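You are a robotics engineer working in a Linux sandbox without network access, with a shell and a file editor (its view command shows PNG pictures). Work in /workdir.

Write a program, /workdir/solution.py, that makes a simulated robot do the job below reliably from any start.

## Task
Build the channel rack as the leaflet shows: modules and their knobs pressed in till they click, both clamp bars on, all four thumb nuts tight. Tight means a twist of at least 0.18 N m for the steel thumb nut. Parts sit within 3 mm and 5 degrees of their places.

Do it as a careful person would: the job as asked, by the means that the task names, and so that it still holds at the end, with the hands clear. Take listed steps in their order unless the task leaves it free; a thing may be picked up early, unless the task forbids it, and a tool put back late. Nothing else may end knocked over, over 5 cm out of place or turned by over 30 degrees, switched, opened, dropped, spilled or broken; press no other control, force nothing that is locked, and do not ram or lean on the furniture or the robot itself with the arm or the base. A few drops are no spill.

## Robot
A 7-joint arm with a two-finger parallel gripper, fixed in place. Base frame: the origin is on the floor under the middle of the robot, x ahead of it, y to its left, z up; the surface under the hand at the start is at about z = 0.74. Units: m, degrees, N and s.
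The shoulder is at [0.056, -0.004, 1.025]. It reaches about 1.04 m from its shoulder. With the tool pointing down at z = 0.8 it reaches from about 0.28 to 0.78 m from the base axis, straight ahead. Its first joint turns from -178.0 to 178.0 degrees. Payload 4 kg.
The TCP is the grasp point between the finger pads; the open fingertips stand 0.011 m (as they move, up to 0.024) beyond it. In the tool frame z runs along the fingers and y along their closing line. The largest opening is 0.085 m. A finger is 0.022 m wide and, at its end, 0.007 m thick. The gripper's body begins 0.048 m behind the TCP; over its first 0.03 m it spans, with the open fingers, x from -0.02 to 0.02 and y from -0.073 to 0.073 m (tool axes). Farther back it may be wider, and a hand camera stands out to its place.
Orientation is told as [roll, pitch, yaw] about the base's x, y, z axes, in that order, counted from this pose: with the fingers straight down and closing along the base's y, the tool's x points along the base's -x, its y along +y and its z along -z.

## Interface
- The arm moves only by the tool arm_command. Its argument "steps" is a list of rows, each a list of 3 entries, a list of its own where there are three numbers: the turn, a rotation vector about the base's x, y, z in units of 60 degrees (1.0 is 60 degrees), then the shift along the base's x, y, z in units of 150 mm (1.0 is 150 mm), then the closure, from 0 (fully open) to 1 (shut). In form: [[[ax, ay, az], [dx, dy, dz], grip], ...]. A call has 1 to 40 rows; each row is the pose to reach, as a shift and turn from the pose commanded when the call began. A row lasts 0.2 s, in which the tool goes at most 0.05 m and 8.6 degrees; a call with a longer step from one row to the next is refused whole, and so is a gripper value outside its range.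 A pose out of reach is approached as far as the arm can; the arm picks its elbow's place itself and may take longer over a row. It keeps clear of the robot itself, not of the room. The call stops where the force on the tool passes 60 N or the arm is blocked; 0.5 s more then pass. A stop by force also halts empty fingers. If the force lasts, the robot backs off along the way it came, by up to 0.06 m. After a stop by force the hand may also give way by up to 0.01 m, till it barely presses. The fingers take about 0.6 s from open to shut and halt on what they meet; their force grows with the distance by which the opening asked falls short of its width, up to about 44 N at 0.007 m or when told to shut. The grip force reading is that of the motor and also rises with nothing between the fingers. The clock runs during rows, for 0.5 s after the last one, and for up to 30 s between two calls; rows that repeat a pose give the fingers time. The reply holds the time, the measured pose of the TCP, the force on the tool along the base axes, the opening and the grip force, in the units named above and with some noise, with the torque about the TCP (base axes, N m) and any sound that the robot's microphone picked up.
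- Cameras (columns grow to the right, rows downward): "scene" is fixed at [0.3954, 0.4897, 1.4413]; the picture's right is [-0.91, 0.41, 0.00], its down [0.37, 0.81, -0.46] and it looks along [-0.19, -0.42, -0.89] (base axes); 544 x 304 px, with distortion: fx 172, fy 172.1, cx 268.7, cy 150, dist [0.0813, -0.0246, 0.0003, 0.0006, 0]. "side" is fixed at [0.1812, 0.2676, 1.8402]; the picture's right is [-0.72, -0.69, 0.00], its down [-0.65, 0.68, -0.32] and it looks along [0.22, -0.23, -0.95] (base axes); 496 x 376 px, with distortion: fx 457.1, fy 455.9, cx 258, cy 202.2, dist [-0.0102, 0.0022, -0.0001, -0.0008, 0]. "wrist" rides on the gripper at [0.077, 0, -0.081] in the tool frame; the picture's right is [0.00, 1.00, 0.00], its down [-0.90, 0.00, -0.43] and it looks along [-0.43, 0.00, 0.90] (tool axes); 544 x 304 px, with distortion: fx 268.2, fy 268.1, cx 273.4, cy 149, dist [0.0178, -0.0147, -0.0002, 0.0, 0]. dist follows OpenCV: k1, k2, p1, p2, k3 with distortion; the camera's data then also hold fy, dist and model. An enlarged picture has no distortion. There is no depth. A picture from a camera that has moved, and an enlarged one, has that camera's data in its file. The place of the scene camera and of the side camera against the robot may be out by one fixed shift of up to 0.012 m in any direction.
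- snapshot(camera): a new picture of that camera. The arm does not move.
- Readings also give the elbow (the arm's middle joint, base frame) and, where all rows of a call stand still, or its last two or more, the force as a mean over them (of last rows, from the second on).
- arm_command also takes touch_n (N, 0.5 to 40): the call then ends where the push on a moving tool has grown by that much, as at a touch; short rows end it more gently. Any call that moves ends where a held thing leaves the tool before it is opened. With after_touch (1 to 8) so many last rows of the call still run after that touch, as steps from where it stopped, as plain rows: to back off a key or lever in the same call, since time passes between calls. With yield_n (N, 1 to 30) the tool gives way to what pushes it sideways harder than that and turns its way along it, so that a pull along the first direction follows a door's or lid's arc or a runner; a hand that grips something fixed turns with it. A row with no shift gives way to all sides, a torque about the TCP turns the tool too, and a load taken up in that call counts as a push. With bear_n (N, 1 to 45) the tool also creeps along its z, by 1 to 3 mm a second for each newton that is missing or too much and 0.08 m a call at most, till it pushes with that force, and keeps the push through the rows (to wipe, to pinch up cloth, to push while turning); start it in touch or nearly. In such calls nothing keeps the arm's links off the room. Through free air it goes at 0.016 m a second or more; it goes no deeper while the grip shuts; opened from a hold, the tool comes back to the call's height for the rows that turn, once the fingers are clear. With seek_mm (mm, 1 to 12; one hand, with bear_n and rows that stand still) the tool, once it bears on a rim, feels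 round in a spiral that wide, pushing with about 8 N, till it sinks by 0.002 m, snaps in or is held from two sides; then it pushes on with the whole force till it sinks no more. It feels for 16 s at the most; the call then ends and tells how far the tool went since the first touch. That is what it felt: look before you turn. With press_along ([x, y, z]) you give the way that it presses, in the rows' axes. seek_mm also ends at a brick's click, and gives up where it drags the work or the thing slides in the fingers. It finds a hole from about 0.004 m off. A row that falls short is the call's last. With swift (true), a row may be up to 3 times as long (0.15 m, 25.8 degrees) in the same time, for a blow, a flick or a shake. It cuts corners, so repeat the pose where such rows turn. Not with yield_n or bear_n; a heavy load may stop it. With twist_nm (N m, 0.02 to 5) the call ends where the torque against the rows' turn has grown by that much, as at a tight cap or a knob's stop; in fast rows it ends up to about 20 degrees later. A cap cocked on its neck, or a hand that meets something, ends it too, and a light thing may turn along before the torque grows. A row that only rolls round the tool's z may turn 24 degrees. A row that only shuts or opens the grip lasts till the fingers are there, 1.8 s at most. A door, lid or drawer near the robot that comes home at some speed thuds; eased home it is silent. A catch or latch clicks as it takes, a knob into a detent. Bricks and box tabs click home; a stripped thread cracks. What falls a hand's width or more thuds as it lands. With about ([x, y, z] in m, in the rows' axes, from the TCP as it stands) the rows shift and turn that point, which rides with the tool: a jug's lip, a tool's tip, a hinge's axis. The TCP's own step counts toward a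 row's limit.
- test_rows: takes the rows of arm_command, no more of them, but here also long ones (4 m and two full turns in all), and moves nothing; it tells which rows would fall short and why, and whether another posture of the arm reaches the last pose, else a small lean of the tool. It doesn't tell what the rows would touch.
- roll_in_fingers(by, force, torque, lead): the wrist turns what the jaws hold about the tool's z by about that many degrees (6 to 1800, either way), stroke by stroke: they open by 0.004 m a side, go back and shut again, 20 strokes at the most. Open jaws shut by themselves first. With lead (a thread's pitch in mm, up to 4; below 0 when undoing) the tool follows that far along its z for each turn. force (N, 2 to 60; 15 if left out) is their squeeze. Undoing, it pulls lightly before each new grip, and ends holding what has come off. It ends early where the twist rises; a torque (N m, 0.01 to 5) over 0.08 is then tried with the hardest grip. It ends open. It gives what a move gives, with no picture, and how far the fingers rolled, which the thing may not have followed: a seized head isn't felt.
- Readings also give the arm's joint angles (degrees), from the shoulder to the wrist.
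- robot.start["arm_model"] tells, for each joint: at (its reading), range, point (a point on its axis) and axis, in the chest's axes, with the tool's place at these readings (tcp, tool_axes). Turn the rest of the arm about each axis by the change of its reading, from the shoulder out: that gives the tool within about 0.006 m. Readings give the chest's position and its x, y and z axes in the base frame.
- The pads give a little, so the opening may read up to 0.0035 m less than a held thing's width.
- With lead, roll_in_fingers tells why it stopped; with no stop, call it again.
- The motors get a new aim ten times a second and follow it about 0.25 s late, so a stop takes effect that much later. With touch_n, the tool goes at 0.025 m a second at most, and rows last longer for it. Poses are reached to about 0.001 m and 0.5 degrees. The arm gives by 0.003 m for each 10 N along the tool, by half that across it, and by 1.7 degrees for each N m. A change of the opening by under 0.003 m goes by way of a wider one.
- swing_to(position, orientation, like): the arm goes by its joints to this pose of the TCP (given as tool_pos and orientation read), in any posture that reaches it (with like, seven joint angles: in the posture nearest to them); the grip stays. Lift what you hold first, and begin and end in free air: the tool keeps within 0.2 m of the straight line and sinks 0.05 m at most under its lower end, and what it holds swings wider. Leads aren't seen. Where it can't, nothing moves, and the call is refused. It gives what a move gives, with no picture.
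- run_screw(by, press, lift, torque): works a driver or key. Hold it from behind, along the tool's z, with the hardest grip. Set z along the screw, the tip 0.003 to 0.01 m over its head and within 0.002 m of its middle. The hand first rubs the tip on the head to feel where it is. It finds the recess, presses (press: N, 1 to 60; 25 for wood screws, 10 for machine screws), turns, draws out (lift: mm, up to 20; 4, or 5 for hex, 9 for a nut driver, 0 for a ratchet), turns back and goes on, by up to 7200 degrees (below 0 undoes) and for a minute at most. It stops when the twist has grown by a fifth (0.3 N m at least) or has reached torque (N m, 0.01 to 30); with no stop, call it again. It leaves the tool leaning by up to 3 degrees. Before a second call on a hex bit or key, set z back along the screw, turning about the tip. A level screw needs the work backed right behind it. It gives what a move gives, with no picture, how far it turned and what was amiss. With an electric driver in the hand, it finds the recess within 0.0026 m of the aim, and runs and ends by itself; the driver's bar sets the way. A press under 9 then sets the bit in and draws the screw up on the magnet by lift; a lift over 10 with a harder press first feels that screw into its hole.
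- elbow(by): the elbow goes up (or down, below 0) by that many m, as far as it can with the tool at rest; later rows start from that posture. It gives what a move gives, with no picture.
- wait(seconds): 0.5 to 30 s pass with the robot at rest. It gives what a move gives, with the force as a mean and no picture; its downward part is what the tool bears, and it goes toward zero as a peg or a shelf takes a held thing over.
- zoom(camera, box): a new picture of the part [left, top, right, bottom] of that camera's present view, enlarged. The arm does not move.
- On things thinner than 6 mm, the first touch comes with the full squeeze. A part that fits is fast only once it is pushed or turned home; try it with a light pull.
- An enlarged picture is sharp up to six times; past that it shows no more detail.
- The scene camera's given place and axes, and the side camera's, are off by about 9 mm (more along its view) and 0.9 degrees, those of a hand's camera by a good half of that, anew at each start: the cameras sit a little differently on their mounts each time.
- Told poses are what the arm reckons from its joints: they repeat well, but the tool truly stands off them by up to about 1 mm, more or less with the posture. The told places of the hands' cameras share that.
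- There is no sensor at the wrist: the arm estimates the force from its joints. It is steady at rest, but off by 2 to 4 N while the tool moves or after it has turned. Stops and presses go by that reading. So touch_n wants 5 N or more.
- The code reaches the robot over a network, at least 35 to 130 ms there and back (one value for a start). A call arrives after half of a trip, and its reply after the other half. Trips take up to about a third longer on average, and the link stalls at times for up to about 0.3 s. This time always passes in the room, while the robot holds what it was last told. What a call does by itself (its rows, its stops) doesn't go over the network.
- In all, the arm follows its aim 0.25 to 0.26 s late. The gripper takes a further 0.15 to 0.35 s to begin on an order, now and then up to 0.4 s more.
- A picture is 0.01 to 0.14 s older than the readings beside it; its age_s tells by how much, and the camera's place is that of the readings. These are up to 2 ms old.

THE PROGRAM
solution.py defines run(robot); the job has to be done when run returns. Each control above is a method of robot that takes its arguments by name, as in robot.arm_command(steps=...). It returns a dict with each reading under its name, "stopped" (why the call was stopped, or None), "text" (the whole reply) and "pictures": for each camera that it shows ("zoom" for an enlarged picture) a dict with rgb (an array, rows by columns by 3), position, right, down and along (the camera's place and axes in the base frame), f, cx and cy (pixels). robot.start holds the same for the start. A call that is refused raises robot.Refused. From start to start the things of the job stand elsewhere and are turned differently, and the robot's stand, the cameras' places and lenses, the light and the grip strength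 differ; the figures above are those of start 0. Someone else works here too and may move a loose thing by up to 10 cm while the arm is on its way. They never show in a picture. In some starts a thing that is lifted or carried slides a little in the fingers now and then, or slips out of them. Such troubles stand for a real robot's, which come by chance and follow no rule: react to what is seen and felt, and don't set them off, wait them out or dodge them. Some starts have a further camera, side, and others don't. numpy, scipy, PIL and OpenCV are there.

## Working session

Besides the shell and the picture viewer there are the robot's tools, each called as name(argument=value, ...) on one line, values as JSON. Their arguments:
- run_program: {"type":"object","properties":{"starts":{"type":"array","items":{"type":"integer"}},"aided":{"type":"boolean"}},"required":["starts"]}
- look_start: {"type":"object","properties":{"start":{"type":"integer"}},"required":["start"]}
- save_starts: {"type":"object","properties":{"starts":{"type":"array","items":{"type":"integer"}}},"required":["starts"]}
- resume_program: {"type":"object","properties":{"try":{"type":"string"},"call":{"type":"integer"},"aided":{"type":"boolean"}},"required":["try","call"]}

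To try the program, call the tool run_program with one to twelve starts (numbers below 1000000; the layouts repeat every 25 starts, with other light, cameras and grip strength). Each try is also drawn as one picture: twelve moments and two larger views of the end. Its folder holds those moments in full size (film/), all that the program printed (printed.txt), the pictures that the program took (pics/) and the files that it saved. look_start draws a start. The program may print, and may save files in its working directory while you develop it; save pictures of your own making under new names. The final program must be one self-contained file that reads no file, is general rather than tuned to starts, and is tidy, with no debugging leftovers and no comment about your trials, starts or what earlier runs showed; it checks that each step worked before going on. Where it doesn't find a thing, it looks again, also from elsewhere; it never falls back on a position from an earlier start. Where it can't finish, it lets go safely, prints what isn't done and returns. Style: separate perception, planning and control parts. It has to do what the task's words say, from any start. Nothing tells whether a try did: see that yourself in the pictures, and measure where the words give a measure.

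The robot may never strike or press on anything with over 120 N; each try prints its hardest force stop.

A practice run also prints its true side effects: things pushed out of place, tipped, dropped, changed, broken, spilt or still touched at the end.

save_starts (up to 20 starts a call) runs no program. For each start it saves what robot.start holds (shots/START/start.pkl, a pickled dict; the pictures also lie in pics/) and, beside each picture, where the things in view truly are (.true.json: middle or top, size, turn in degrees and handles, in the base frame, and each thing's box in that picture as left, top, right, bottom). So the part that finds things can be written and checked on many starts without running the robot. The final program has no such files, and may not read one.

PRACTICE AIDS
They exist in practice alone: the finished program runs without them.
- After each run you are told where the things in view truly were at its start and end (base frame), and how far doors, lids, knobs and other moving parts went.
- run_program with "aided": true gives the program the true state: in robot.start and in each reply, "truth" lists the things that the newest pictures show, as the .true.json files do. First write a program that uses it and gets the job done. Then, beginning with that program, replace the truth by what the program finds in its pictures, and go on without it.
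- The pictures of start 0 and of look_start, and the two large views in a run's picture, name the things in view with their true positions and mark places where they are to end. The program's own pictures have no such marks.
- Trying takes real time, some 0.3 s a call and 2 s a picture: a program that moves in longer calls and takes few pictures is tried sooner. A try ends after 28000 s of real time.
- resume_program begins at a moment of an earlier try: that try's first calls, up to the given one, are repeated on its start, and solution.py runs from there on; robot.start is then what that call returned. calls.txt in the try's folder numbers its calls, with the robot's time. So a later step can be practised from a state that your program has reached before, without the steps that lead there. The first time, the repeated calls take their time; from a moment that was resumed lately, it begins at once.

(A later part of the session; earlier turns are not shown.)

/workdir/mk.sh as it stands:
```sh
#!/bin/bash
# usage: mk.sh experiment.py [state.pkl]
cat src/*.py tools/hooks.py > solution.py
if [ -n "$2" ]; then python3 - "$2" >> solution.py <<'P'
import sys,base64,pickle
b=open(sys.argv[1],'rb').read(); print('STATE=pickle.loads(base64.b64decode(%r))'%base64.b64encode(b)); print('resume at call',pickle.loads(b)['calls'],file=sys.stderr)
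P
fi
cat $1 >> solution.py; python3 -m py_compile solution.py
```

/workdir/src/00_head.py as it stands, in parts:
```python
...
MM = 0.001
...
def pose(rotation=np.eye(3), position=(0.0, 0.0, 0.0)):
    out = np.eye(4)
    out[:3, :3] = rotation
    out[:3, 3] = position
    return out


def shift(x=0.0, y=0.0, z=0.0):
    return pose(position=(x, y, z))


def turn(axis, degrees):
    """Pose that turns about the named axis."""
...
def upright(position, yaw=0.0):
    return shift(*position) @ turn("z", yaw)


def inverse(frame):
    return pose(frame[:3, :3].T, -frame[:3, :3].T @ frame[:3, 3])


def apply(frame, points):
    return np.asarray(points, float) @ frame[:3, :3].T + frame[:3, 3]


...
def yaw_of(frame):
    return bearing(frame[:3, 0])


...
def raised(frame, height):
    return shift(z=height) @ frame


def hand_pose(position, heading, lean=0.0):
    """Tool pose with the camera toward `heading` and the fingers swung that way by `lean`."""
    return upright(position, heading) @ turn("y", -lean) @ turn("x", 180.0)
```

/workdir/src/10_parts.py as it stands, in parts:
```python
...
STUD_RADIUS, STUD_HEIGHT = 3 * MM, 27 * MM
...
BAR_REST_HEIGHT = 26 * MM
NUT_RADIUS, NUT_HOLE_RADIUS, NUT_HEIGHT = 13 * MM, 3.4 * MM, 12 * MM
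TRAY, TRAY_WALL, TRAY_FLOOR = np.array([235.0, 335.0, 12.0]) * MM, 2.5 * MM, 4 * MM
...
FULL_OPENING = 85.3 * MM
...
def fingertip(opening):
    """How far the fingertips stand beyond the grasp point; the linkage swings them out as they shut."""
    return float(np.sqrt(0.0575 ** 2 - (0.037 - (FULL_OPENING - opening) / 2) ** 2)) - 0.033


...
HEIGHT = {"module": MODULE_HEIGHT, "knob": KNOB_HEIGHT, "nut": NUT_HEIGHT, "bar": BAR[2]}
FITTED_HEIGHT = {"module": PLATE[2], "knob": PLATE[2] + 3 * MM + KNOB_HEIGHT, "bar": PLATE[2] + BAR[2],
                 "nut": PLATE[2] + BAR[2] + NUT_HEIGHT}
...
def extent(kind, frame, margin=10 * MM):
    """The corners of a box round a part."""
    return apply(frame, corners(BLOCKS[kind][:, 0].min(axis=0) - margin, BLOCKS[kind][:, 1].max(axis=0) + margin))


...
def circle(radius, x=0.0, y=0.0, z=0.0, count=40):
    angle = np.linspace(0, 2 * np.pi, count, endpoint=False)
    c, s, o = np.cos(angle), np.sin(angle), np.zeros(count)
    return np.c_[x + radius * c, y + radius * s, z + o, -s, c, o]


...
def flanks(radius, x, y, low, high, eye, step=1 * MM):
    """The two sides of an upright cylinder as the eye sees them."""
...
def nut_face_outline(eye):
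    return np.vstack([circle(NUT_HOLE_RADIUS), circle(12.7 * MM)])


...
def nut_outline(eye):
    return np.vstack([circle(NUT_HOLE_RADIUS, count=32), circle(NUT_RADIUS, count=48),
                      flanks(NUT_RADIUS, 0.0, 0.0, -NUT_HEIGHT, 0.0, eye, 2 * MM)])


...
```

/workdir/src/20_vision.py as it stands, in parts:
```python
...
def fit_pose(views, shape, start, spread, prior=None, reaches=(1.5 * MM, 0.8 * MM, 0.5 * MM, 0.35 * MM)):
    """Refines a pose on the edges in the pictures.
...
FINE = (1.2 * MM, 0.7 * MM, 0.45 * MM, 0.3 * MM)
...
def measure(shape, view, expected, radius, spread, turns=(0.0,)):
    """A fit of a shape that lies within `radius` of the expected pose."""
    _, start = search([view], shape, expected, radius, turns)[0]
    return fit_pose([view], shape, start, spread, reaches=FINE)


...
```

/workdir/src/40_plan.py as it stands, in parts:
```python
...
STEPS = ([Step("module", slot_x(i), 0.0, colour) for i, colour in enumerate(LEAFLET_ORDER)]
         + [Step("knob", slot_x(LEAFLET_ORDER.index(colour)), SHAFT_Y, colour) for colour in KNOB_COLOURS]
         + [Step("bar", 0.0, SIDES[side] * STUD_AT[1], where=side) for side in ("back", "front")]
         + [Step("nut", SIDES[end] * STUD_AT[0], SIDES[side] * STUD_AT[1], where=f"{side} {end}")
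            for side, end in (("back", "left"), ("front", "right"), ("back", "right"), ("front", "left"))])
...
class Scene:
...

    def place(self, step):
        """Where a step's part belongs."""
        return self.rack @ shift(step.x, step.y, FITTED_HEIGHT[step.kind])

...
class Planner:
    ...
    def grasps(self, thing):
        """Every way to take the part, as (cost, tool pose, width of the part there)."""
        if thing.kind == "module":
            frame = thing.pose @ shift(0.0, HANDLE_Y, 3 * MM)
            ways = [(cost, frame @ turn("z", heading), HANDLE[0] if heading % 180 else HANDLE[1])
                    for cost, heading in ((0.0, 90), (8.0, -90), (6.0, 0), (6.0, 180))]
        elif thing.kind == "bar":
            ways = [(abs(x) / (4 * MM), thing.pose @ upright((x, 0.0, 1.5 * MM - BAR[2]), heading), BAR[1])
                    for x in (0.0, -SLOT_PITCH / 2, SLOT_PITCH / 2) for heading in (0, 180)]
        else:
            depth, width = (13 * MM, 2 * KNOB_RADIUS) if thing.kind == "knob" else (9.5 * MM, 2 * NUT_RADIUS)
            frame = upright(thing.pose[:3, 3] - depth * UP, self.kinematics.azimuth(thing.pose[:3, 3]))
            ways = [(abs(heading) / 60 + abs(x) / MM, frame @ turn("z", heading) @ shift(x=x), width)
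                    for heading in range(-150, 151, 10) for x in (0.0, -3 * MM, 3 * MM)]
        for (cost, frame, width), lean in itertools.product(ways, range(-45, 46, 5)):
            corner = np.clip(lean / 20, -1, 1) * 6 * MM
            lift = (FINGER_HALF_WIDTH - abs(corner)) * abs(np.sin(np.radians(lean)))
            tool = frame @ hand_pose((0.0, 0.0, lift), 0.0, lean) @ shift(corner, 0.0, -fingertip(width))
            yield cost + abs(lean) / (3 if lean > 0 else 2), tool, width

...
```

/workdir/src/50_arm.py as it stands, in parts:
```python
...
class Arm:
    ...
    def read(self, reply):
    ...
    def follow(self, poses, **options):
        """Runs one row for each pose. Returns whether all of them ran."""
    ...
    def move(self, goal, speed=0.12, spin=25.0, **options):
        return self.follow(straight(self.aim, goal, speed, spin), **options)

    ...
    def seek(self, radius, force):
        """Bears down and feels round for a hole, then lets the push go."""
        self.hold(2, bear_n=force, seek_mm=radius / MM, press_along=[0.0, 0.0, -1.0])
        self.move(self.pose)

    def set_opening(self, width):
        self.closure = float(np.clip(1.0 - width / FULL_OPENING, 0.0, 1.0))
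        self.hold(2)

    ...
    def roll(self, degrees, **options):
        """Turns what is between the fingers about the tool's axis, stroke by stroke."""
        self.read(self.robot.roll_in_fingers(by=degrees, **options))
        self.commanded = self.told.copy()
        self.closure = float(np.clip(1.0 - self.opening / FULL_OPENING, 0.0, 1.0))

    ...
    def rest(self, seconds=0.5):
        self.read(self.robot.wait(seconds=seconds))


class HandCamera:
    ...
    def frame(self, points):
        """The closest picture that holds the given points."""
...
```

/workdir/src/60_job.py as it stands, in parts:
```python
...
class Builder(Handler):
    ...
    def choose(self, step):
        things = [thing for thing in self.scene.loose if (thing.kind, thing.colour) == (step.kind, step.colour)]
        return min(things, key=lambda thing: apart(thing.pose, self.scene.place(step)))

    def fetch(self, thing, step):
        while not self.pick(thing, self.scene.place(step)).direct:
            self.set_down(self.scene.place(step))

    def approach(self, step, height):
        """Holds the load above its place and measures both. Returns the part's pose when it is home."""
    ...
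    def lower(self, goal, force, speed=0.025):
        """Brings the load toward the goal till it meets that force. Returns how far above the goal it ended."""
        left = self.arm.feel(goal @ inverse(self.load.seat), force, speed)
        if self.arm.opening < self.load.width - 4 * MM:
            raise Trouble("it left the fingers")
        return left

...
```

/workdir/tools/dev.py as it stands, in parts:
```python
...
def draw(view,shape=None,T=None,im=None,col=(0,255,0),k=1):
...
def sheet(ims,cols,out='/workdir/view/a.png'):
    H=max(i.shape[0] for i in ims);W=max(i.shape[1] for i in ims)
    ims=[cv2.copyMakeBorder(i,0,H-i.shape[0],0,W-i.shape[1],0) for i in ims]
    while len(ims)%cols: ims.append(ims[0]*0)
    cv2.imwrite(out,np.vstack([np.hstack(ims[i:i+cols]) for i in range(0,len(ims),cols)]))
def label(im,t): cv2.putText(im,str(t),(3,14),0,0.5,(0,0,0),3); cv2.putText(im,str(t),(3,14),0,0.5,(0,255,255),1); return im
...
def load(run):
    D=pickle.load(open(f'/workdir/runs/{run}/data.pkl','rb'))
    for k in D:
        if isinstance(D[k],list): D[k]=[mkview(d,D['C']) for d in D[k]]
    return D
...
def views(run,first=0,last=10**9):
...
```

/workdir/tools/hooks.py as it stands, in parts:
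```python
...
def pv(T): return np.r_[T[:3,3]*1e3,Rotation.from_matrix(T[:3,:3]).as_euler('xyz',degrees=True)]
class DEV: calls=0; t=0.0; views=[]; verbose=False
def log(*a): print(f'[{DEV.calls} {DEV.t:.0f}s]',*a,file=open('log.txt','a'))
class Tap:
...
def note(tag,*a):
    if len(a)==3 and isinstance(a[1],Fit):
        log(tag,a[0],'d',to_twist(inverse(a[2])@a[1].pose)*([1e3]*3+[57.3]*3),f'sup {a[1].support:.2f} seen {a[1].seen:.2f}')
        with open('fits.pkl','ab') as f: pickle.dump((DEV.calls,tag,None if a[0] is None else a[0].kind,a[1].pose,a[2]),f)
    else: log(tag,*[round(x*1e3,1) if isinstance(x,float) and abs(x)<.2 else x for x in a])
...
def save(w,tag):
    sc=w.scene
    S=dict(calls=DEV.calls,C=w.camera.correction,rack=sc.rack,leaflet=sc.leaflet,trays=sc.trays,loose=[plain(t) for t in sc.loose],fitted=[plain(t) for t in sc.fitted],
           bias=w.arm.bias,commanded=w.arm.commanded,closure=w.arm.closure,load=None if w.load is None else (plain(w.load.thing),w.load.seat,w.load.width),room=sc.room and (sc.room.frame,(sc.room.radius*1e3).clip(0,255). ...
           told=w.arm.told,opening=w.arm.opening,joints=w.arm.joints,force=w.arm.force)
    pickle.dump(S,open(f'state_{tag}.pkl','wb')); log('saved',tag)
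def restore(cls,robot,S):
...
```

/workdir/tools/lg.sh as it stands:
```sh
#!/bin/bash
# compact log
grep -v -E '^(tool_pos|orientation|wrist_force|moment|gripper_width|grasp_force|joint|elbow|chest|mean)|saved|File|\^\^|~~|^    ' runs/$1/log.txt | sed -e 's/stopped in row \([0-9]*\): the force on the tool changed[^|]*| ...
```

```bash
cd /workdir; python3 - <<'E'
import json,glob
d=json.load(open('shots/6/pics/000_scene.true.json'))
print([k for k in d])
for t in d['things']: print(json.dumps(t)[:300])
E
tail -30 runs/020_start6/log.txt | cut -c1-220; ls runs | tail -12
```

```text
['time_s', 'things']
{"name": "rack case", "centre": [0.443, 0.105, 0.785], "size": [0.354, 0.144, 0.09], "yaw": -86.0, "tilt": 0, "foot_top_z": [0.74, 0.83], "box": [221, 82, 291, 153]}
{"name": "clamp bar", "centre": [0.269, 0.1, 0.761], "size": [0.348, 0.016, 0.01], "yaw": -90.0, "tilt": 0, "foot_top_z": [0.756, 0.766], "box": [203, 106, 232, 163]}
{"name": "clamp bar", "centre": [0.319, 0.1, 0.761], "size": [0.348, 0.016, 0.01], "yaw": -90.0, "tilt": 0, "foot_top_z": [0.756, 0.766], "box": [213, 103, 245, 158]}
{"name": "white power module", "centre": [0.322, -0.411, 0.777], "size": [0.041, 0.128, 0.075], "yaw": -111.0, "tilt": 0, "foot_top_z": [0.74, 0.815], "box": [266, 235, 322, 262]}
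{"name": "red preamp module", "centre": [0.314, 0.369, 0.781], "size": [0.041, 0.128, 0.075], "yaw": 49.0, "tilt": 0, "foot_top_z": [0.744, 0.819], "box": [192, 83, 221, 100]}
{"name": "yellow gate module", "centre": [0.508, 0.441, 0.781], "size": [0.041, 0.128, 0.075], "yaw": -68.0, "tilt": 0, "foot_top_z": [0.744, 0.819], "box": [227, 65, 250, 83]}
{"name": "blue equaliser module", "centre": [0.342, 0.479, 0.781], "size": [0.041, 0.128, 0.075], "yaw": 84.0, "tilt": 0, "foot_top_z": [0.744, 0.819], "box": [193, 69, 220, 85]}
{"name": "orange compressor module", "centre": [0.5, 0.356, 0.781], "size": [0.041, 0.128, 0.075], "yaw": -89.0, "tilt": 0, "foot_top_z": [0.744, 0.819], "box": [230, 74, 257, 89]}
{"name": "purple delay module", "centre": [0.494, 0.523, 0.781], "size": [0.041, 0.128, 0.075], "yaw": -90.0, "tilt": 0, "foot_top_z": [0.744, 0.819], "box": [218, 61, 243, 78]}
{"name": "green output module", "centre": [0.34, 0.618, 0.777], "size": [0.041, 0.128, 0.075], "yaw": -61.0, "tilt": 0, "foot_top_z": [0.74, 0.815], "box": [187, 58, 210, 75]}
{"name": "red knob", "centre": [0.257, -0.188, 0.753], "size": [0.02, 0.02, 0.018], "yaw": -169.0, "tilt": 0, "foot_top_z": [0.744, 0.762], "box": [234, 186, 242, 194]}
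{"name": "yellow knob", "centre": [0.297, -0.223, 0.753], "size": [0.02, 0.02, 0.018], "yaw": 139.0, "tilt": 0, "foot_top_z": [0.744, 0.762], "box": [250, 190, 258, 198]}
{"name": "blue knob", "centre": [0.575, -0.377, 0.749], "size": [0.02, 0.02, 0.018], "yaw": -102.0, "tilt": 0, "foot_top_z": [0.74, 0.758], "box": [351, 195, 361, 203]}
{"name": "orange knob", "centre": [0.387, -0.178, 0.753], "size": [0.02, 0.02, 0.018], "yaw": 72.0, "tilt": 0, "foot_top_z": [0.744, 0.762], "box": [269, 168, 275, 176]}
{"name": "purple knob", "centre": [0.394, -0.304, 0.753], "size": [0.02, 0.02, 0.018], "yaw": 88.0, "tilt": 0, "foot_top_z": [0.744, 0.762], "box": [289, 198, 297, 207]}
{"name": "green knob", "centre": [0.332, -0.316, 0.753], "size": [0.02, 0.02, 0.018], "yaw": 162.0, "tilt": 0, "foot_top_z": [0.744, 0.762], "box": [274, 211, 281, 220]}
[282 528s] gripped bar [   0.29    0.4    15.82 -179.8     0.2    -0.01] 15.9 0.0
[285 534s] in hand bar d [ 1.71  0.17 -0.1  -0.    1.09 -0.16] sup 0.89 seen 0.13
[286 534s] rack None d [-0.09 -0.25  0.2   0.02 -0.01 -0.07] sup 0.87 seen 0.21
[288 539s] arm_command 16 {'touch_n': 7.0} pos [502.5 110.5 836. ] F [0.2, -2.0, -2.7] M [-0.04, 0.18, 0.05] w 0.0159 | stopped in row 13: the force on the tool changed by as much as was asked; t | 
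[288 539s] lowered 3.8   snap             [ 0.2 -2.  -2.7]
[289 539s] in hand bar d [-0.03  0.32  0.09  0.   -0.78  0.06] sup 0.86 seen 0.14
[290 557s] arm_command 2 {'bear_n': 10.0, 'seek_mm': 5.0, 'press_along': [0.0, 0.0, -1.0]} pos [502.2 110.2 831.2] F [1.01, -2.57, 5.75] M [-0.23, 0.11, 0.29] w 0.0159 | None | the tool went since the first touch: [-0.00
[291 558s] sought 0.1 t: 557.8
tool_pos: [0.5021, 0.1089, 0.8326]
orientation: [-0.1, 0.6, 93.6]
wrist_force: [2.0, -1.4, -2.6]
moment: [0.07, 0.06, 0.41]
gripper_width: 0.0159
grasp_force: 30.0
joint angles: [24.4, 35.0, 15.3, 102.4, -11.7, 44.1, -89.7]
elbow: [0.2829, 0.095, 1.3684]
joints allow a turn about the tool's z of: [130.0, -330.0]
chest position: [0.0002, 0.0, 1.0247]
chest axes: [[1.0, 0.0, -0.0001], [0.0, 1.0, 0.0], [0.0001, 0.0, 1.0]]
[293 561s] saved backbar
[295 566s] bar look bar d [-0.64  0.73  0.62 -0.    0.   -0.04] sup 0.89 seen 1.00
[295 566s] bar rack None d [-0.13  0.17  0.21 -0.08 -0.02  0.  ] sup 0.90 seen 0.70
[297 571s] close look bar d [-0.   -0.73 -0.1  -0.   -0.    0.05] sup 0.99 seen 0.45
[300 576s] gripped bar [ 19.98   0.29  18.4  179.73  -4.8   -0.29] 15.9 4.999999999999992
[303 580s] in hand bar d [-0.82  0.1  -0.35  0.01  0.9  -0.14] sup 0.89 seen 0.14
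[304 580s] rack None d [ 0.02 -0.    0.22  0.01 -0.02 -0.16] sup 0.80 seen 0.17
[306 586s] arm_command 16 {'touch_n': 7.0} pos [381.9 122.1 833.1] F [1.1, 0.6, 1.7] M [-0.54, 0.13, 0.32] w 0.0159 | stopped in row 15: the force on the tool changed by as much as was asked; t | 
[306 586s] lowered -0.2   snap                          [1.1 0.6 1.7]
[307 586s] in hand bar d [ 0.84 -0.   -0.24  0.01  0.69 -0.06] sup 1.00 seen 0.15
[309 590s] saved frontbar
018_start4
018_start6
018_start9
019_start18
020_start0
020_start1
020_start18
020_start6
021_start6
022_start6
023_start6
024_start6
```

```bash
cd /workdir; python3 - <<'E'
import json,glob
names={}
for f in glob.glob('shots/*/pics/*.true.json'):
    for t in json.load(open(f))['things']:
        names.setdefault(t['name'],t)
for k,t in names.items(): print(json.dumps(t)[:220])
E
cat runs/021_start6/log.txt | cut -c1-400 | head -80; cat exp6.py
```

```text
{"name": "rack case", "centre": [0.585, -0.144, 0.785], "size": [0.354, 0.144, 0.09], "yaw": -89.0, "tilt": 0, "foot_top_z": [0.74, 0.83], "box": [-5, 60, 305, 192]}
{"name": "clamp bar", "centre": [0.419, -0.15, 0.761], "size": [0.348, 0.016, 0.01], "yaw": -90.0, "tilt": 0, "foot_top_z": [0.756, 0.766]}
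{"name": "white power module", "centre": [0.653, -0.428, 0.781], "size": [0.041, 0.128, 0.075], "yaw": -102.0, "tilt": 0, "foot_top_z": [0.744, 0.819], "box": [-5, 138, 5, 197]}
{"name": "red preamp module", "centre": [0.49, 0.381, 0.777], "size": [0.041, 0.128, 0.075], "yaw": -63.0, "tilt": 0, "foot_top_z": [0.74, 0.815]}
{"name": "yellow gate module", "centre": [0.655, 0.36, 0.777], "size": [0.041, 0.128, 0.075], "yaw": -96.0, "tilt": 0, "foot_top_z": [0.74, 0.815], "box": [495, 128, 552, 216]}
{"name": "blue equaliser module", "centre": [0.478, 0.253, 0.781], "size": [0.041, 0.128, 0.075], "yaw": -90.0, "tilt": 0, "foot_top_z": [0.744, 0.819], "box": [463, -9, 552, 96]}
{"name": "orange compressor module", "centre": [0.668, 0.124, 0.781], "size": [0.041, 0.128, 0.075], "yaw": -55.0, "tilt": 0, "foot_top_z": [0.744, 0.819], "box": [330, 138, 401, 214]}
{"name": "purple delay module", "centre": [0.64, 0.253, 0.781], "size": [0.041, 0.128, 0.075], "yaw": -90.0, "tilt": 0, "foot_top_z": [0.744, 0.819], "box": [430, 119, 504, 210]}
{"name": "green output module", "centre": [0.453, 0.118, 0.781], "size": [0.041, 0.128, 0.075], "yaw": -63.0, "tilt": 0, "foot_top_z": [0.744, 0.819], "box": [353, -9, 430, 75]}
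{"name": "red knob", "centre": [0.68, -0.528, 0.753], "size": [0.02, 0.02, 0.018], "yaw": 179.0, "tilt": 0, "foot_top_z": [0.744, 0.762]}
{"name": "yellow knob", "centre": [0.361, -0.553, 0.749], "size": [0.02, 0.02, 0.018], "yaw": 35.0, "tilt": 0, "foot_top_z": [0.74, 0.758]}
{"name": "blue knob", "centre": [0.395, -0.606, 0.749], "size": [0.02, 0.02, 0.018], "yaw": 7.0, "tilt": 0, "foot_top_z": [0.74, 0.758]}
{"name": "orange knob", "centre": [0.467, -0.659, 0.749], "size": [0.02, 0.02, 0.018], "yaw": 61.0, "tilt": 0, "foot_top_z": [0.74, 0.758]}
{"name": "purple knob", "centre": [0.467, -0.487, 0.753], "size": [0.02, 0.02, 0.018], "yaw": -7.0, "tilt": 0, "foot_top_z": [0.744, 0.762]}
{"name": "green knob", "centre": [0.703, -0.183, 0.749], "size": [0.02, 0.02, 0.018], "yaw": -91.0, "tilt": 0, "foot_top_z": [0.74, 0.758], "box": [150, 184, 167, 198]}
{"name": "steel thumb nut", "centre": [0.59, -0.451, 0.747], "size": [0.026, 0.026, 0.015], "yaw": 56.0, "tilt": 0, "foot_top_z": [0.74, 0.755], "box": [110, 134, 131, 152]}
[311 594s] close look nut d [-0.34 -0.66  0.03  0.   -0.   -0.  ] sup 1.00 seen 1.00
[314 598s] gripped nut [  -0.32   -0.4    14.54 -179.97    0.1    14.91] 25.7 0.0
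[317 607s] in hand nut d [-1.99 -0.71  0.12 -0.02  0.15 -0.  ] sup 0.83 seen 0.65
[318 607s] rack None d [ 0.25 -0.42  0.51 -0.   -0.03 -0.15] sup 0.87 seen 0.28
[321 611s] arm_command 9 {'touch_n': 6.0} pos [494.1 270.1 854. ] F [-0.1, 0.7, 0.3] M [-0.07, -0.06, 0.26] w 0.0257 | stopped in row 6: the force on the tool changed by as much as was asked; th | 
[321 611s] lowered 10.9          [-0.1  0.7  0.3]
[323 633s] roll_in_fingers 0 {'by': 1800.0, 'lead': 1.0, 'torque': 0.3} pos [492.4 269.9 854.1] F [0.82, -0.31, 3.21] M [0.12, -0.07, -0.02] w 0.0 | the grip shut on nothing | fingers rolled: 170.0 strokes: 2 stopped: the grip shut on nothing
[323 633s] rolled 11.1 t: 632.6
tool_pos: [0.4924, 0.2699, 0.8541]
orientation: [0.1, -0.5, -165.8]
wrist_force: [0.5, -0.1, -0.2]
mean force: [0.82, -0.31, 3.21]
moment: [0.12, -0.07, -0.02]
gripper_width: 0.0
grasp_force: 23.8
joint angles: [25.8, 39.2, -9.9, 88.4, 7.6, 53.6, -23.9]
elbow: [0.3008, 0.1099, 1.3519]
chest position: [0.0001, 0.0, 1.0247]
chest axes: [[1.0, 0.0, 0.0], [0.0, 1.0, 0.0], [0.0, 0.0, 1.0]]
fingers rolled: 170.0
strokes: 2
stopped: the grip shut on nothing
[325 635s] roll_in_fingers 0 {'by': 1800.0, 'lead': 1.0, 'torque': 0.3} pos [492.7 270.  854.1] F [0.41, -0.08, -0.05] M [0.19, -0.02, 0.11] w 0.0 | the jaws are shut, and hold nothing | fingers rolled: 0.0 strokes: 0 stopped: the jaws are shut, and hold nothing
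[325 635s] rolled 11.0 t: 634.9
tool_pos: [0.4927, 0.27, 0.8541]
orientation: [0.1, -0.4, -165.8]
wrist_force: [0.4, -0.2, -0.2]
mean force: [0.41, -0.08, -0.05]
moment: [0.19, -0.02, 0.11]
gripper_width: 0.0
grasp_force: 24.3
joint angles: [25.8, 39.2, -9.9, 88.4, 7.6, 53.5, -23.9]
elbow: [0.3008, 0.1099, 1.3519]
chest position: [0.0001, 0.0, 1.0247]
chest axes: [[1.0, 0.0, 0.0], [0.0, 1.0, 0.0], [0.0, 0.0, 1.0]]
fingers rolled: 0.0
strokes: 0
stopped: the jaws are shut, and hold nothing
[327 637s] roll_in_fingers 0 {'by': 1800.0, 'lead': 1.0, 'torque': 0.3} pos [492.7 270.  854.1] F [0.63, -0.07, -0.17] M [0.15, -0.01, 0.14] w 0.0 | the jaws are shut, and hold nothing | fingers rolled: 0.0 strokes: 0 stopped: the jaws are shut, and hold nothing
[327 637s] rolled 11.0 t: 637.2
tool_pos: [0.4927, 0.27, 0.8541]
orientation: [0.1, -0.4, -165.8]
wrist_force: [0.7, -0.2, -0.2]
mean force: [0.63, -0.07, -0.17]
moment: [0.15, -0.01, 0.14]
gripper_width: 0.0
grasp_force: 24.6
joint angles: [25.8, 39.2, -9.9, 88.4, 7.6, 53.5, -23.9]
elbow: [0.3008, 0.1099, 1.3519]
chest position: [0.0001, 0.0, 1.0247]
chest axes: [[1.0, 0.0, 0.0], [0.0, 1.0, 0.0], [0.0, 0.0, 1.0]]
fingers rolled: 0.0
strokes: 0
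stopped: the jaws are shut, and hold nothing
[329 639s] roll_in_fingers 0 {'by': 1800.0, 'lead': 1.0, 'torque': 0.3} pos [492.7 270.  854.1] F [0.69, -0.13, -0.25] M [0.14, -0.06, 0.11] w 0.0 | the jaws are shut, and hold nothing | fingers rolled: 0.0 strokes: 0 stopped: the jaws are shut, and hold nothing
[329 639s] rolled 11.0 t: 639.4
tool_pos: [0.4927, 0.27, 0.8541]
orientation: [0.1, -0.4, -165.8]
wrist_force: [0.7, 0.0, -0.3]
mean force: [0.69, -0.13, -0.25]
moment: [0.14, -0.06, 0.11]
gripper_width: 0.0
grasp_force: 23.6
joint angles: [25.8, 39.2, -9.9, 88.4, 7.6, 53.5, -23.9]
elbow: [0.3008, 0.1099, 1.3519]
chest position: [0.0001, 0.0, 1.0247]
chest axes: [[1.0, 0.0, 0.0], [0.0, 1.0, 0.0], [0.0, 0.0, 1.0]]
fingers rolled: 0.0
strokes: 0
stopped: the jaws are shut, and hold nothing
[331 642s] roll_in_fingers 0 {'by': 1800.0, 'lead': 1.0, 'torque': 0.3} pos [492.7 270.  854.1] F [0.6, -0.08, -0.29] M [0.14, 0.04, 0.18] w 0.0 | the jaws are shut, and hold nothing | fingers rolled: 0.0 strokes: 0 stopped: the jaws are shut, and hold nothing
[331 642s] rolled 11.0 t: 641.7
tool_pos: [0.4927, 0.27, 0.8541]
orientation: [0.1, -0.4, -165.8]
wrist_force: [0.7, 0.1, -0.4]
mean force: [0.6, -0.08, -0.29]
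moment: [0.14, 0.04, 0.18]
gripper_width: 0.0
grasp_force: 24.1
joint angles: [25.8, 39.2, -9.9, 88.4, 7.6, 53.5, -23.9]


def run(robot):
  try:
    w=restore(Builder,Tap(robot),STATE); sc=w.scene; arm=w.arm
    for t in sc.fitted: t.pose=raised(t.pose,14*MM)
    V=[]
    for h,s in ((0,0),(0,30),(0,-25),(60,35),(-60,35),(90,-30),(-90,-30)):
        if w.look_from(apply(sc.rack,(-0.04,0,0)),0.24,[sc.back+h],[s]):
            V.append(w.camera.frame(apply(sc.rack,corners((-0.15,-0.075,0),(0.06,0.075,0.03)))))
    for i in range(4):
        p=sc.place('module',slot_x(i)); 
        f=fit_pose(V,whole_module_outline,raised(p,14*MM*(i>0)),(5,5,5,5,5,5),reaches=(3*MM,2*MM,1.2*MM,.7*MM,.5*MM,.3*MM)); note('mod',sc.fitted[i],f,p)
    for h,s,y in ((0,0,.03),(0,25,.03),(0,-20,-.03),(0,0,-.03),(60,10,.03),(0,40,.04)):
        if w.look_from(apply(sc.rack,(0.084,y,-0.03)),0.22,[sc.back+h],[s]):
            w.camera.frame(apply(sc.rack,corners((0.03,-0.055,-0.05),(0.14,0.055,0.0))))
    th=[t for t in sc.loose if t.colour=='purple' and t.kind=='module'][0]
    for h,s in ((0,50),(0,45),(180,-40),(180,50)):
        if w.look_from(apply(th.pose,(0,0,-0.03)),0.26,[yaw_of(th.pose)+180+h],[s]):
            w.camera.frame(extent('module',th.pose))
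  except Exception as e:
    log(traceback.format_exc()); print(repr(e))
```

```bash
cd /workdir; python3 - <<'E'
import re
p='src/10_parts.py'; s=open(p).read()
s=s.replace("NUT_RADIUS, NUT_HOLE_RADIUS, NUT_HEIGHT = 13 * MM, 3.4 * MM, 12 * MM",
"NUT_RADIUS, NUT_FACE_RADIUS, NUT_HOLE_RADIUS = 12.9 * MM, 12.5 * MM, 3.2 * MM\nNUT_HEIGHT, KNURL_HEIGHT, THREAD_PITCH = 15 * MM, 11 * MM, 1 * MM")
s=s.replace("np.vstack([circle(NUT_HOLE_RADIUS), circle(12.7 * MM)])","np.vstack([circle(NUT_HOLE_RADIUS), circle(NUT_FACE_RADIUS)])")
s=s.replace("""circle(NUT_RADIUS, count=48),
                      flanks(NUT_RADIUS, 0.0, 0.0, -NUT_HEIGHT, 0.0, eye, 2 * MM)])""","""circle(NUT_FACE_RADIUS, count=48),
                      flanks(NUT_RADIUS, 0.0, 0.0, -KNURL_HEIGHT, 0.0, eye, 2 * MM)])""")
open(p,'w').write(s)
p='src/40_plan.py'; s=open(p).read()
s=s.replace('''    def place(self, step):
        """Where a step's part belongs."""''','''    def surface(self, frame):
        """The height of the table, or of a tray's floor, under a pose."""
        on_tray = any((np.abs(apply(inverse(tray), frame[:3, 3])[:2]) < TRAY[:2] / 2).all() for tray in self.trays)
        return self.table + TRAY_FLOOR * on_tray

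    def standing(self, kind, frame):
        """The pose of a part that stands upright at the given spot."""
        return upright((*frame[:2, 3], self.surface(frame) + HEIGHT[kind]), yaw_of(frame))

    def place(self, step):
        """Where a step's part belongs."""''')
s=s.replace('(9.5 * MM, 2 * NUT_RADIUS)','(KNURL_HEIGHT, 2 * NUT_RADIUS)')
open(p,'w').write(s)
E
cat > exp8.py <<'E'


def run(robot):
  try:
    w=restore(Builder,Tap(robot),STATE); sc=w.scene; arm=w.arm; DEV.verbose=True
    for t in sc.loose: t.pose=sc.standing(t.kind,t.pose)
    step=STEPS[15]; th=w.choose(step); w.fetch(th,step)
    home=w.approach(step,45*MM); load=w.load
    log('seat',pv(load.seat),'home',pv(home))
    stud=home@shift(z=STUD_HEIGHT-FITTED_HEIGHT['nut'])
    arm.move(raised(home,17*MM)@inverse(load.seat),speed=0.04)
    w.camera.frame(extent('nut',stud,20*MM))
    left=w.lower(home,6.0,speed=0.012); note('lowered',left,arm.force)
    if left>10*MM:
        arm.seek(2.5*MM,10.0); note('sought',(arm.pose@load.seat)[2,3]-home[2,3])
    w.camera.frame(extent('nut',stud,20*MM))
    save(w,'sunk')
    now=arm.pose@load.seat; log('nut at',pv(inverse(home)@now))
    arm.set_opening(load.width+8*MM)
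    v=w.camera.frame(extent('nut',stud,20*MM))
    f=measure(nut_outline,v,now,3*MM,(3,3,.3,.01,.01,.01)); note('released',th,f,now)
    tool=upright(now[:3,3],yaw_of(arm.aim))@hand_pose((0,0,-KNURL_HEIGHT),0)@shift(z=-fingertip(load.width))
    log(pv(arm.aim),pv(tool))
    arm.move(tool)
    for i in range(4):
        arm.roll(720.0,lead=1.0,torque=0.3)
        v=w.camera.frame(extent('nut',stud,20*MM))
        log('tool',pv(inverse(home)@arm.pose),arm.joints)
        if 'nothing' in str(arm.stopped): break
        if arm.stopped: break
    arm.move(raised(arm.aim,.08))
    v=w.camera.frame(extent('nut',stud,20*MM))
  except Exception as e:
    log(traceback.format_exc()); print(repr(e))
E
grep -n "def hand_pose" -A3 src/00_head.py; ./mk.sh exp8.py runs/020_start6/state_frontbar.pkl
```

```text
97:def hand_pose(position, heading, lean=0.0):
98-    """Tool pose with the camera toward `heading` and the fingers swung that way by `lean`."""
99-    return upright(position, heading) @ turn("y", -lean) @ turn("x", 180.0)
100-resume at call 309
```

resume_program(try="020_start6", call=309)

```text
start 6: the program ran to its end; ended at 806 s after 26 calls; force stops 0; side effects: none; picture: runs/025_start6/film.png
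truly, at the start (base frame, m): rack case middle [0.443, 0.105, 0.785], turned -86.0 degrees; clamp bar middle [0.269, 0.1, 0.761], turned -90.0 degrees; clamp bar middle [0.319, 0.1, 0.761], turned -90.0 degrees; white power module middle [0.322, -0.411, 0.777], turned -111.0 degrees; red preamp module middle [0.314, 0.369, 0.781], turned 49.0 degrees; yellow gate module middle [0.508, 0.441, 0.781], turned -68.0 degrees; blue equaliser module middle [0.342, 0.479, 0.781], turned 84.0 degrees; orange compressor module middle [0.5, 0.356, 0.781], turned -89.0 degrees; purple delay module middle [0.494, 0.523, 0.781], turned -90.0 degrees; green output module middle [0.34, 0.618, 0.777], turned -61.0 degrees; red knob middle [0.257, -0.188, 0.753], turned -169.0 degrees; yellow knob middle [0.297, -0.223, 0.753], turned 139.0 degrees; blue knob middle [0.575, -0.377, 0.749], turned -102.0 degrees; orange knob middle [0.387, -0.178, 0.753], turned 72.0 degrees; purple knob middle [0.394, -0.304, 0.753], turned 88.0 degrees; green knob middle [0.332, -0.316, 0.753], turned 162.0 degrees
truly, at the end (base frame, m): rack case middle [0.443, 0.105, 0.785], turned -86.0 degrees; clamp bar middle [0.384, 0.1, 0.812], turned -86.0 degrees; clamp bar middle [0.502, 0.108, 0.812], turned -86.0 degrees; white power module middle [0.435, 0.231, 0.792], turned -86.0 degrees; red preamp module middle [0.437, 0.189, 0.792], turned -86.0 degrees; yellow gate module middle [0.44, 0.147, 0.792], turned -86.0 degrees; blue equaliser module middle [0.443, 0.105, 0.792], turned -86.0 degrees; orange compressor module middle [0.446, 0.063, 0.792], turned -86.0 degrees; purple delay module middle [0.449, 0.021, 0.792], turned -86.0 degrees; green output module middle [0.452, -0.021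, 0.792], turned -86.0 degrees; red knob middle [0.455, 0.19, 0.818], turned -161.0 degrees; yellow knob middle [0.458, 0.148, 0.818], turned -174.0 degrees; blue knob middle [0.461, 0.106, 0.818], turned -63.0 degrees; orange knob middle [0.464, 0.064, 0.818], turned 106.0 degrees; purple knob middle [0.467, 0.022, 0.818], turned 133.0 degrees; green knob middle [0.47, -0.02, 0.818], turned -145.0 degrees
```

```bash
cd /workdir; tools/lg.sh 025_start6 330; python3 - <<'E'
exec(open('tools/dev.py').read())
V=views('025_start6')
sheet([label(draw(v),v.call) for v in V],3)
E
```

```text
[310 594s] cmd 15 {} pos [ 429.1 -141.6 842.1] F [0.1, 0.7, -0.6] M [-0.3, -0.08, 0.05] w 0.0397 | None | 
[311 594s] close look nut d [ 2.11 0.11 0.06 -0. 0. -0. ] sup 0.99 seen 1.00
[312 595s] cmd 3 {} pos [ 429.7 -143.7 797.9] F [1.4, 0.1, -1.0] M [-0.08, 0.19, 0.26] w 0.0397 | None | 
[313 597s] cmd 7 {'touch_n': 7.0} pos [ 429.1 -143.3 772. ] F [0.0, 0.3, 1.0] M [-0.08, 0.06, 0.04] w 0.0392 | None | 
[314 598s] cmd 2 {} pos [ 429.1 -143.3 772. ] F [0.14, 0.34, 0.78] M [-0.02, 0.07, -0.1] w 0.0257 | None | 
[314 598s] gripped nut [ -0.14 -0.66 12.82 -179.97 0.1 14.91] 25.7 0.0
[315 600s] cmd 4 {} pos [ 429.8 -142.8 797.6] F [0.8, 0.0, -1.3] M [-0.05, 0.07, -0.22] w 0.0257 | None | 
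[316 607s] cmd 31 {} pos [491.9 269.9 888.6] F [-0.3, -0.5, -0.5] M [-0.03, -0.17, -0.08] w 0.0257 | None | 
[317 607s] in hand nut d [-0.04 -0.84 -0.05 0.01 -0.05 -0. ] sup 0.85 seen 0.67
[318 607s] rack None d [ 0.37 -0.25 0.6 0. -0.02 -0.2 ] sup 0.89 seen 0.29
[318 607s] seat [ -0.4 0.14 12.87 -179.97 0.15 14.91] home [491.48 269.15 831.97 0. 0. -11.14]
[319 609s] cmd 6 {} pos [492.5 269.7 861.4] F [-0.4, -1.1, -0.1] M [-0.03, -0.1, 0.07] w 0.0257 | None | 
[321 611s] cmd 9 {'touch_n': 6.0} pos [492.3 270.5 851.3] F [0.1, 1.8, 0.0] M [-0.09, -0.11, 0.09] w 0.0257 | touch 6| 
[321 611s] lowered 6.8 [0.1 1.8 0. ]
[322 611s] nut at [ 0.05 0.12 6.75 -0.02 0.05 0.14]
[323 612s] cmd 2 {} pos [491.6 269.5 851.5] F [0.36, 1.89, -0.14] M [-0.32, 0.09, -0.07] w 0.0335 | None | 
[324 612s] released nut d [-0.19 0.07 -0.04 0. -0. -0. ] sup 0.94 seen 0.93
[324 612s] [ 491.98 269.33 851.36 -179.99 0.15 3.76] [491.55 269.26 851.76 180. 0. 3.76]
[325 613s] cmd 1 {} pos [491.6 269.5 851.4] F [0.5, 1.5, 0.0] M [-0.31, 0.04, -0.1] w 0.0335 | None | 
[326 673s] roll_in_fingers 0 {'by': 720.0, 'lead': 1.0, 'torque': 0.3} pos [492. 270.4 850. ] F [0.24, 0.18, 0.28] M [-0.03, -0.05, -0.04] w 0.0383 | None | fingers rolled: 720.0 strokes: 6
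[327 673s] tool [ -0.03 0.27 18.12 179.9 0.8 14.34] [ 29.6 39.2 -3.4 88.6 2.2 53.1 -30.5]
[328 732s] roll_in_fingers 0 {'by': 720.0, 'lead': 1.0, 'torque': 0.3} pos [491.1 270.7 849. ] F [1.57, -0.86, -1.32] M [0.02, 0.29, -0.07] w 0.0383 | None | fingers rolled: 720.0 strokes: 6
[329 732s] tool [ -0.73 0.74 17.09 179.3 0.9 14.44] [ 31.3 39.3 -1.3 88.4 1.2 53.4 -29.7]
[330 792s] roll_in_fingers 0 {'by': 720.0, 'lead': 1.0, 'torque': 0.3} pos [492.8 270.6 847.9] F [0.4, -0.17, 1.15] M [0.25, 0.15, -0.08] w 0.0381 | None | fingers rolled: 720.0 strokes: 6
[331 792s] tool [ 1.02 0.75 16.24 179.5 1.2 14.34] [ 31.3 39.6 -0.9 87.9 0.5 53.7 -29. ]
[332 804s] roll_in_fingers 0 {'by': 720.0, 'lead': 1.0, 'torque': 0.3} pos [492.7 270.5 848. ] F [-0.66, 0.61, -0.16] M [-0.11, 0.01, -0.07] w 0.0381 | the twist at the wrist rose to the torque asked for | fingers rolled: 2.0 strokes: 2 stopped: the twist at the wrist rose to the torque asked for
[333 804s] tool [ 0.8 0.56 16.1 179.5 1.4 2.84] [ 32.8 39.6 2. 87.9 -2.2 53.9 -38.2]
[334 806s] cmd 6 {} pos [492.7 270.6 928.2] F [0.8, 1.7, -0.8] M [-0.21, 0.06, -0.19] w 0.0381 | None | 
```

View /workdir/view/a.png

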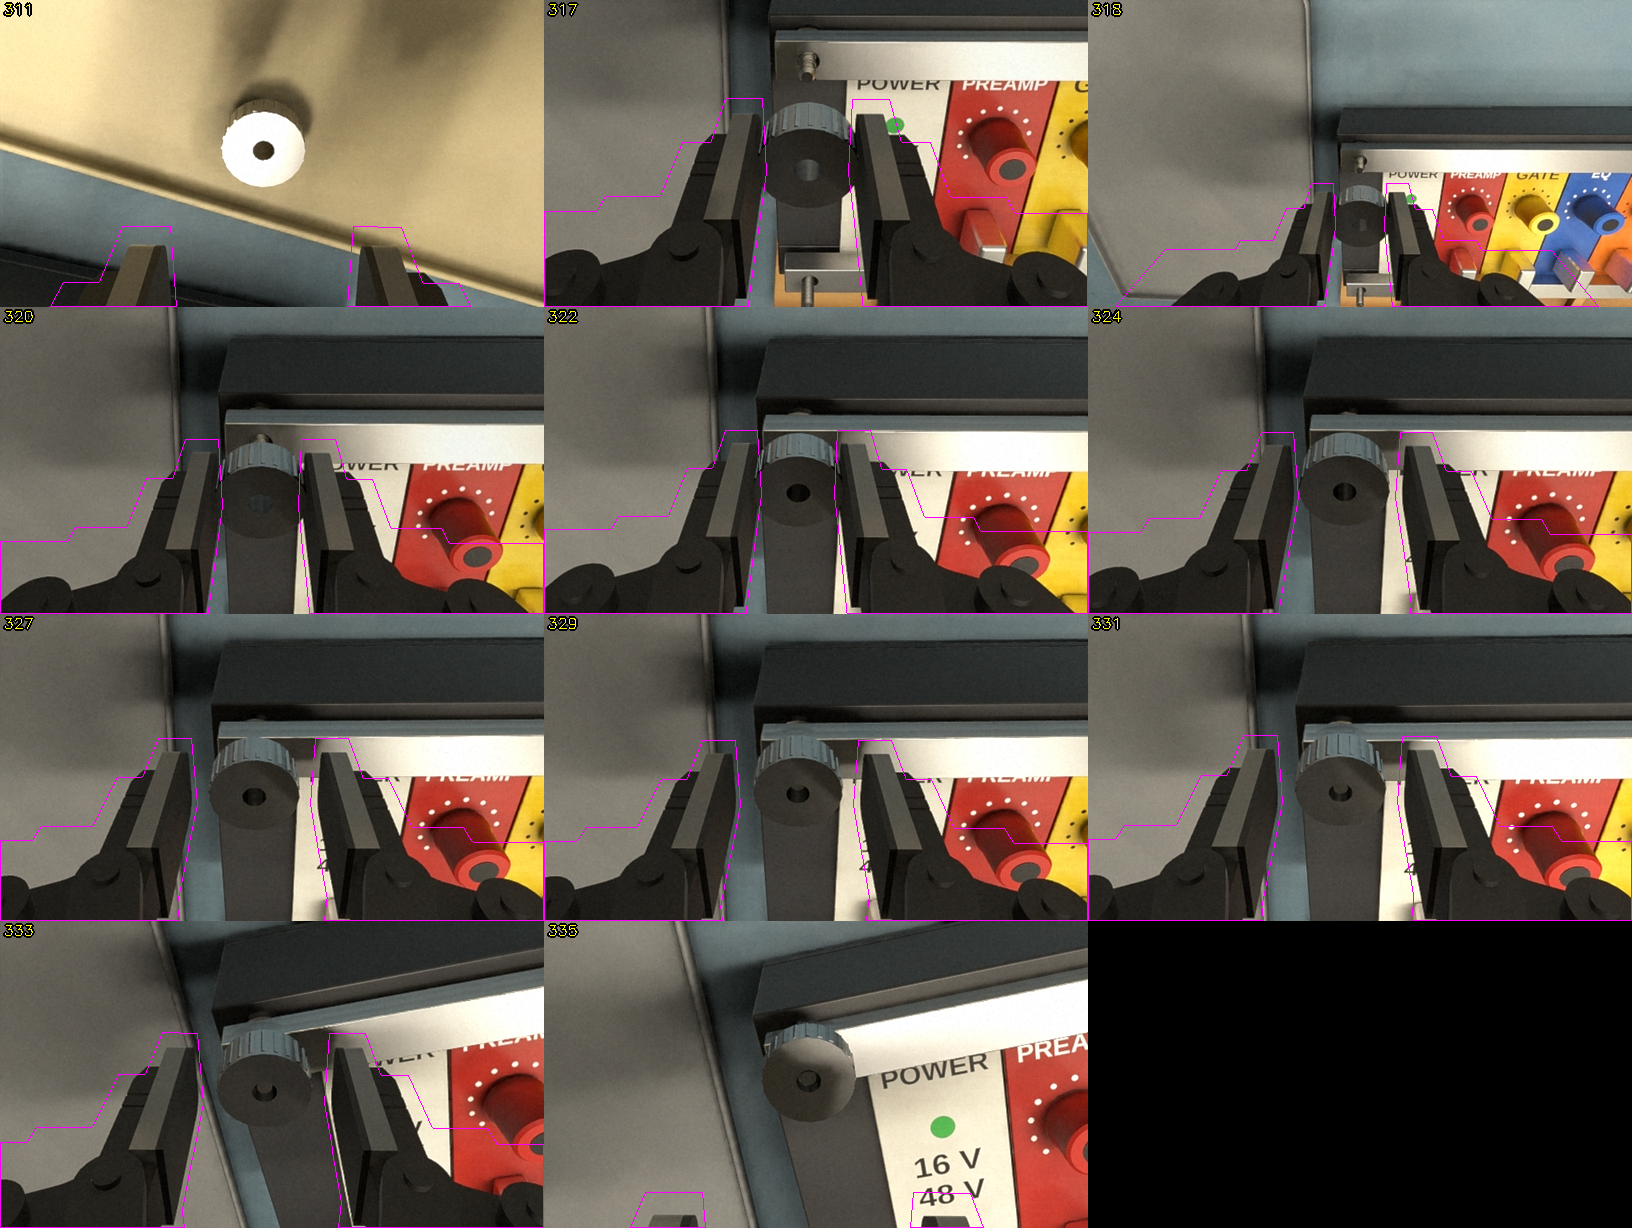

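```bash
cd /workdir; cat runs/025_start6/calls.txt | tail -12 | cut -c1-200; python3 - <<'E'
exec(open('tools/dev.py').read())
V=views('025_start6',322)
home=upright(np.array([491.48,269.15,831.97])*MM,-11)
ims=[]
for v in V:
    best=None
    for h in np.arange(-3,8,1.):
        f=fit_pose([v],nut_outline,raised(home,h*MM),(.3,.3,2,.01,.01,.01),reaches=FINE)
        if best is None or f.support>best.support: best=f
    print(v.call,pv(inverse(home)@best.pose),best.support)
    ims.append(draw(v,nut_outline,best.pose))
E
```

```text
324 612.5 s zoom
325 613.3 s arm_command
326 672.6 s roll_in_fingers
327 672.7 s zoom
328 732.4 s roll_in_fingers
329 732.5 s zoom
330 792.0 s roll_in_fingers
331 792.1 s zoom
332 803.9 s roll_in_fingers
333 804.0 s zoom
334 805.8 s arm_command
335 806.0 s zoom
322 [-0.03  0.1   6.64 -0.   -0.    0.  ] 0.9333333333333333
324 [-0.18  0.16  6.63  0.   -0.   -0.  ] 0.9411764705882353
327 [-0.12  0.1   4.73  0.   -0.   -0.  ] 0.9333333333333333
329 [-0.2   0.42  2.67  0.   -0.   -0.  ] 0.8888888888888888
331 [-0.01  0.2   0.9   0.   -0.   -0.  ] 0.9111111111111111
333 [ 0.    0.18  0.92 -0.   -0.   -0.  ] 0.9111111111111111
335 [ 0.02  0.3   1.7   0.   -0.   -0.  ] 0.9555555555555556
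```

View /workdir/runs/025_start6/film.png

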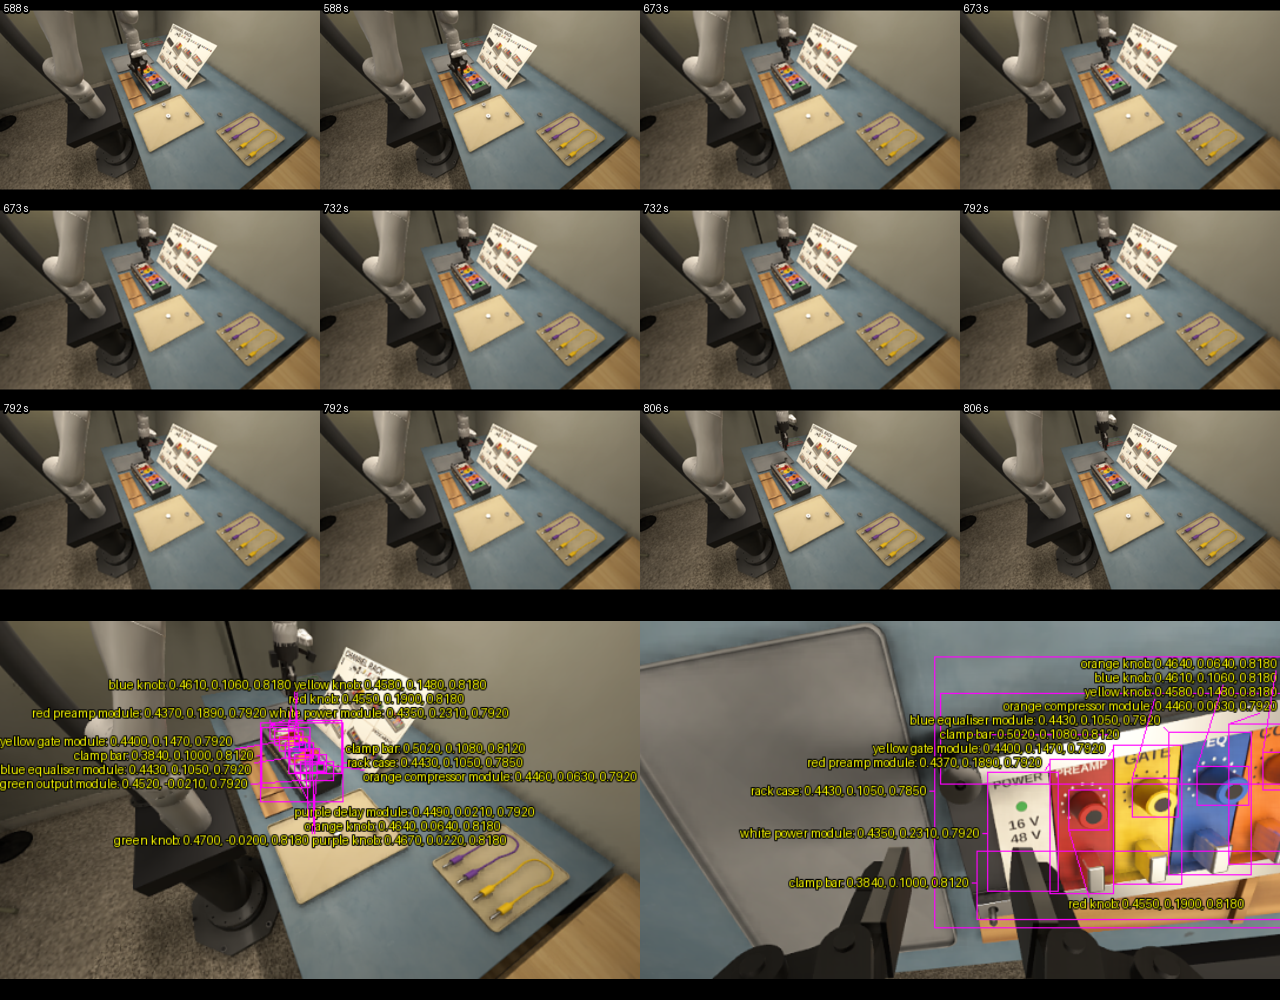

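```bash
cd /workdir; cat > exp9.py <<'E'


def run(robot):
  try:
    w=restore(Builder,Tap(robot),STATE); sc=w.scene; arm=w.arm
    arm.read(robot.start); arm.commanded=arm.told.copy(); arm.closure=1-arm.opening/FULL_OPENING
    def rd(tag):
        M=[]
        for _ in range(3): arm.rest(); M.append(DEV.reply['moment'][2])
        log(tag,'yaw %.1f'%yaw_of(arm.told),'Mz',M,arm.force,arm.opening,DEV.reply['grasp_force'],arm.sounds.strip())
    rd('open')
    base=arm.aim
    arm.set_opening(0); rd('shut')
    for a in (2,4,6,8,11,14,0,-3,-6,-9,-12,-16,-25,-40):
        arm.follow([turn('z',0)@base@turn('z',a)]); rd(a)
    arm.set_opening(0.034); rd('open')
    for tq in (0.3,0.3,0.45,0.45,0.7):
        arm.roll(200.,lead=1.,torque=tq); rd(tq)
  except Exception as e:
    log(traceback.format_exc()); print(repr(e))
E
./mk.sh exp9.py runs/025_start6/state_sunk.pkl
```

```text
resume at call 322
```

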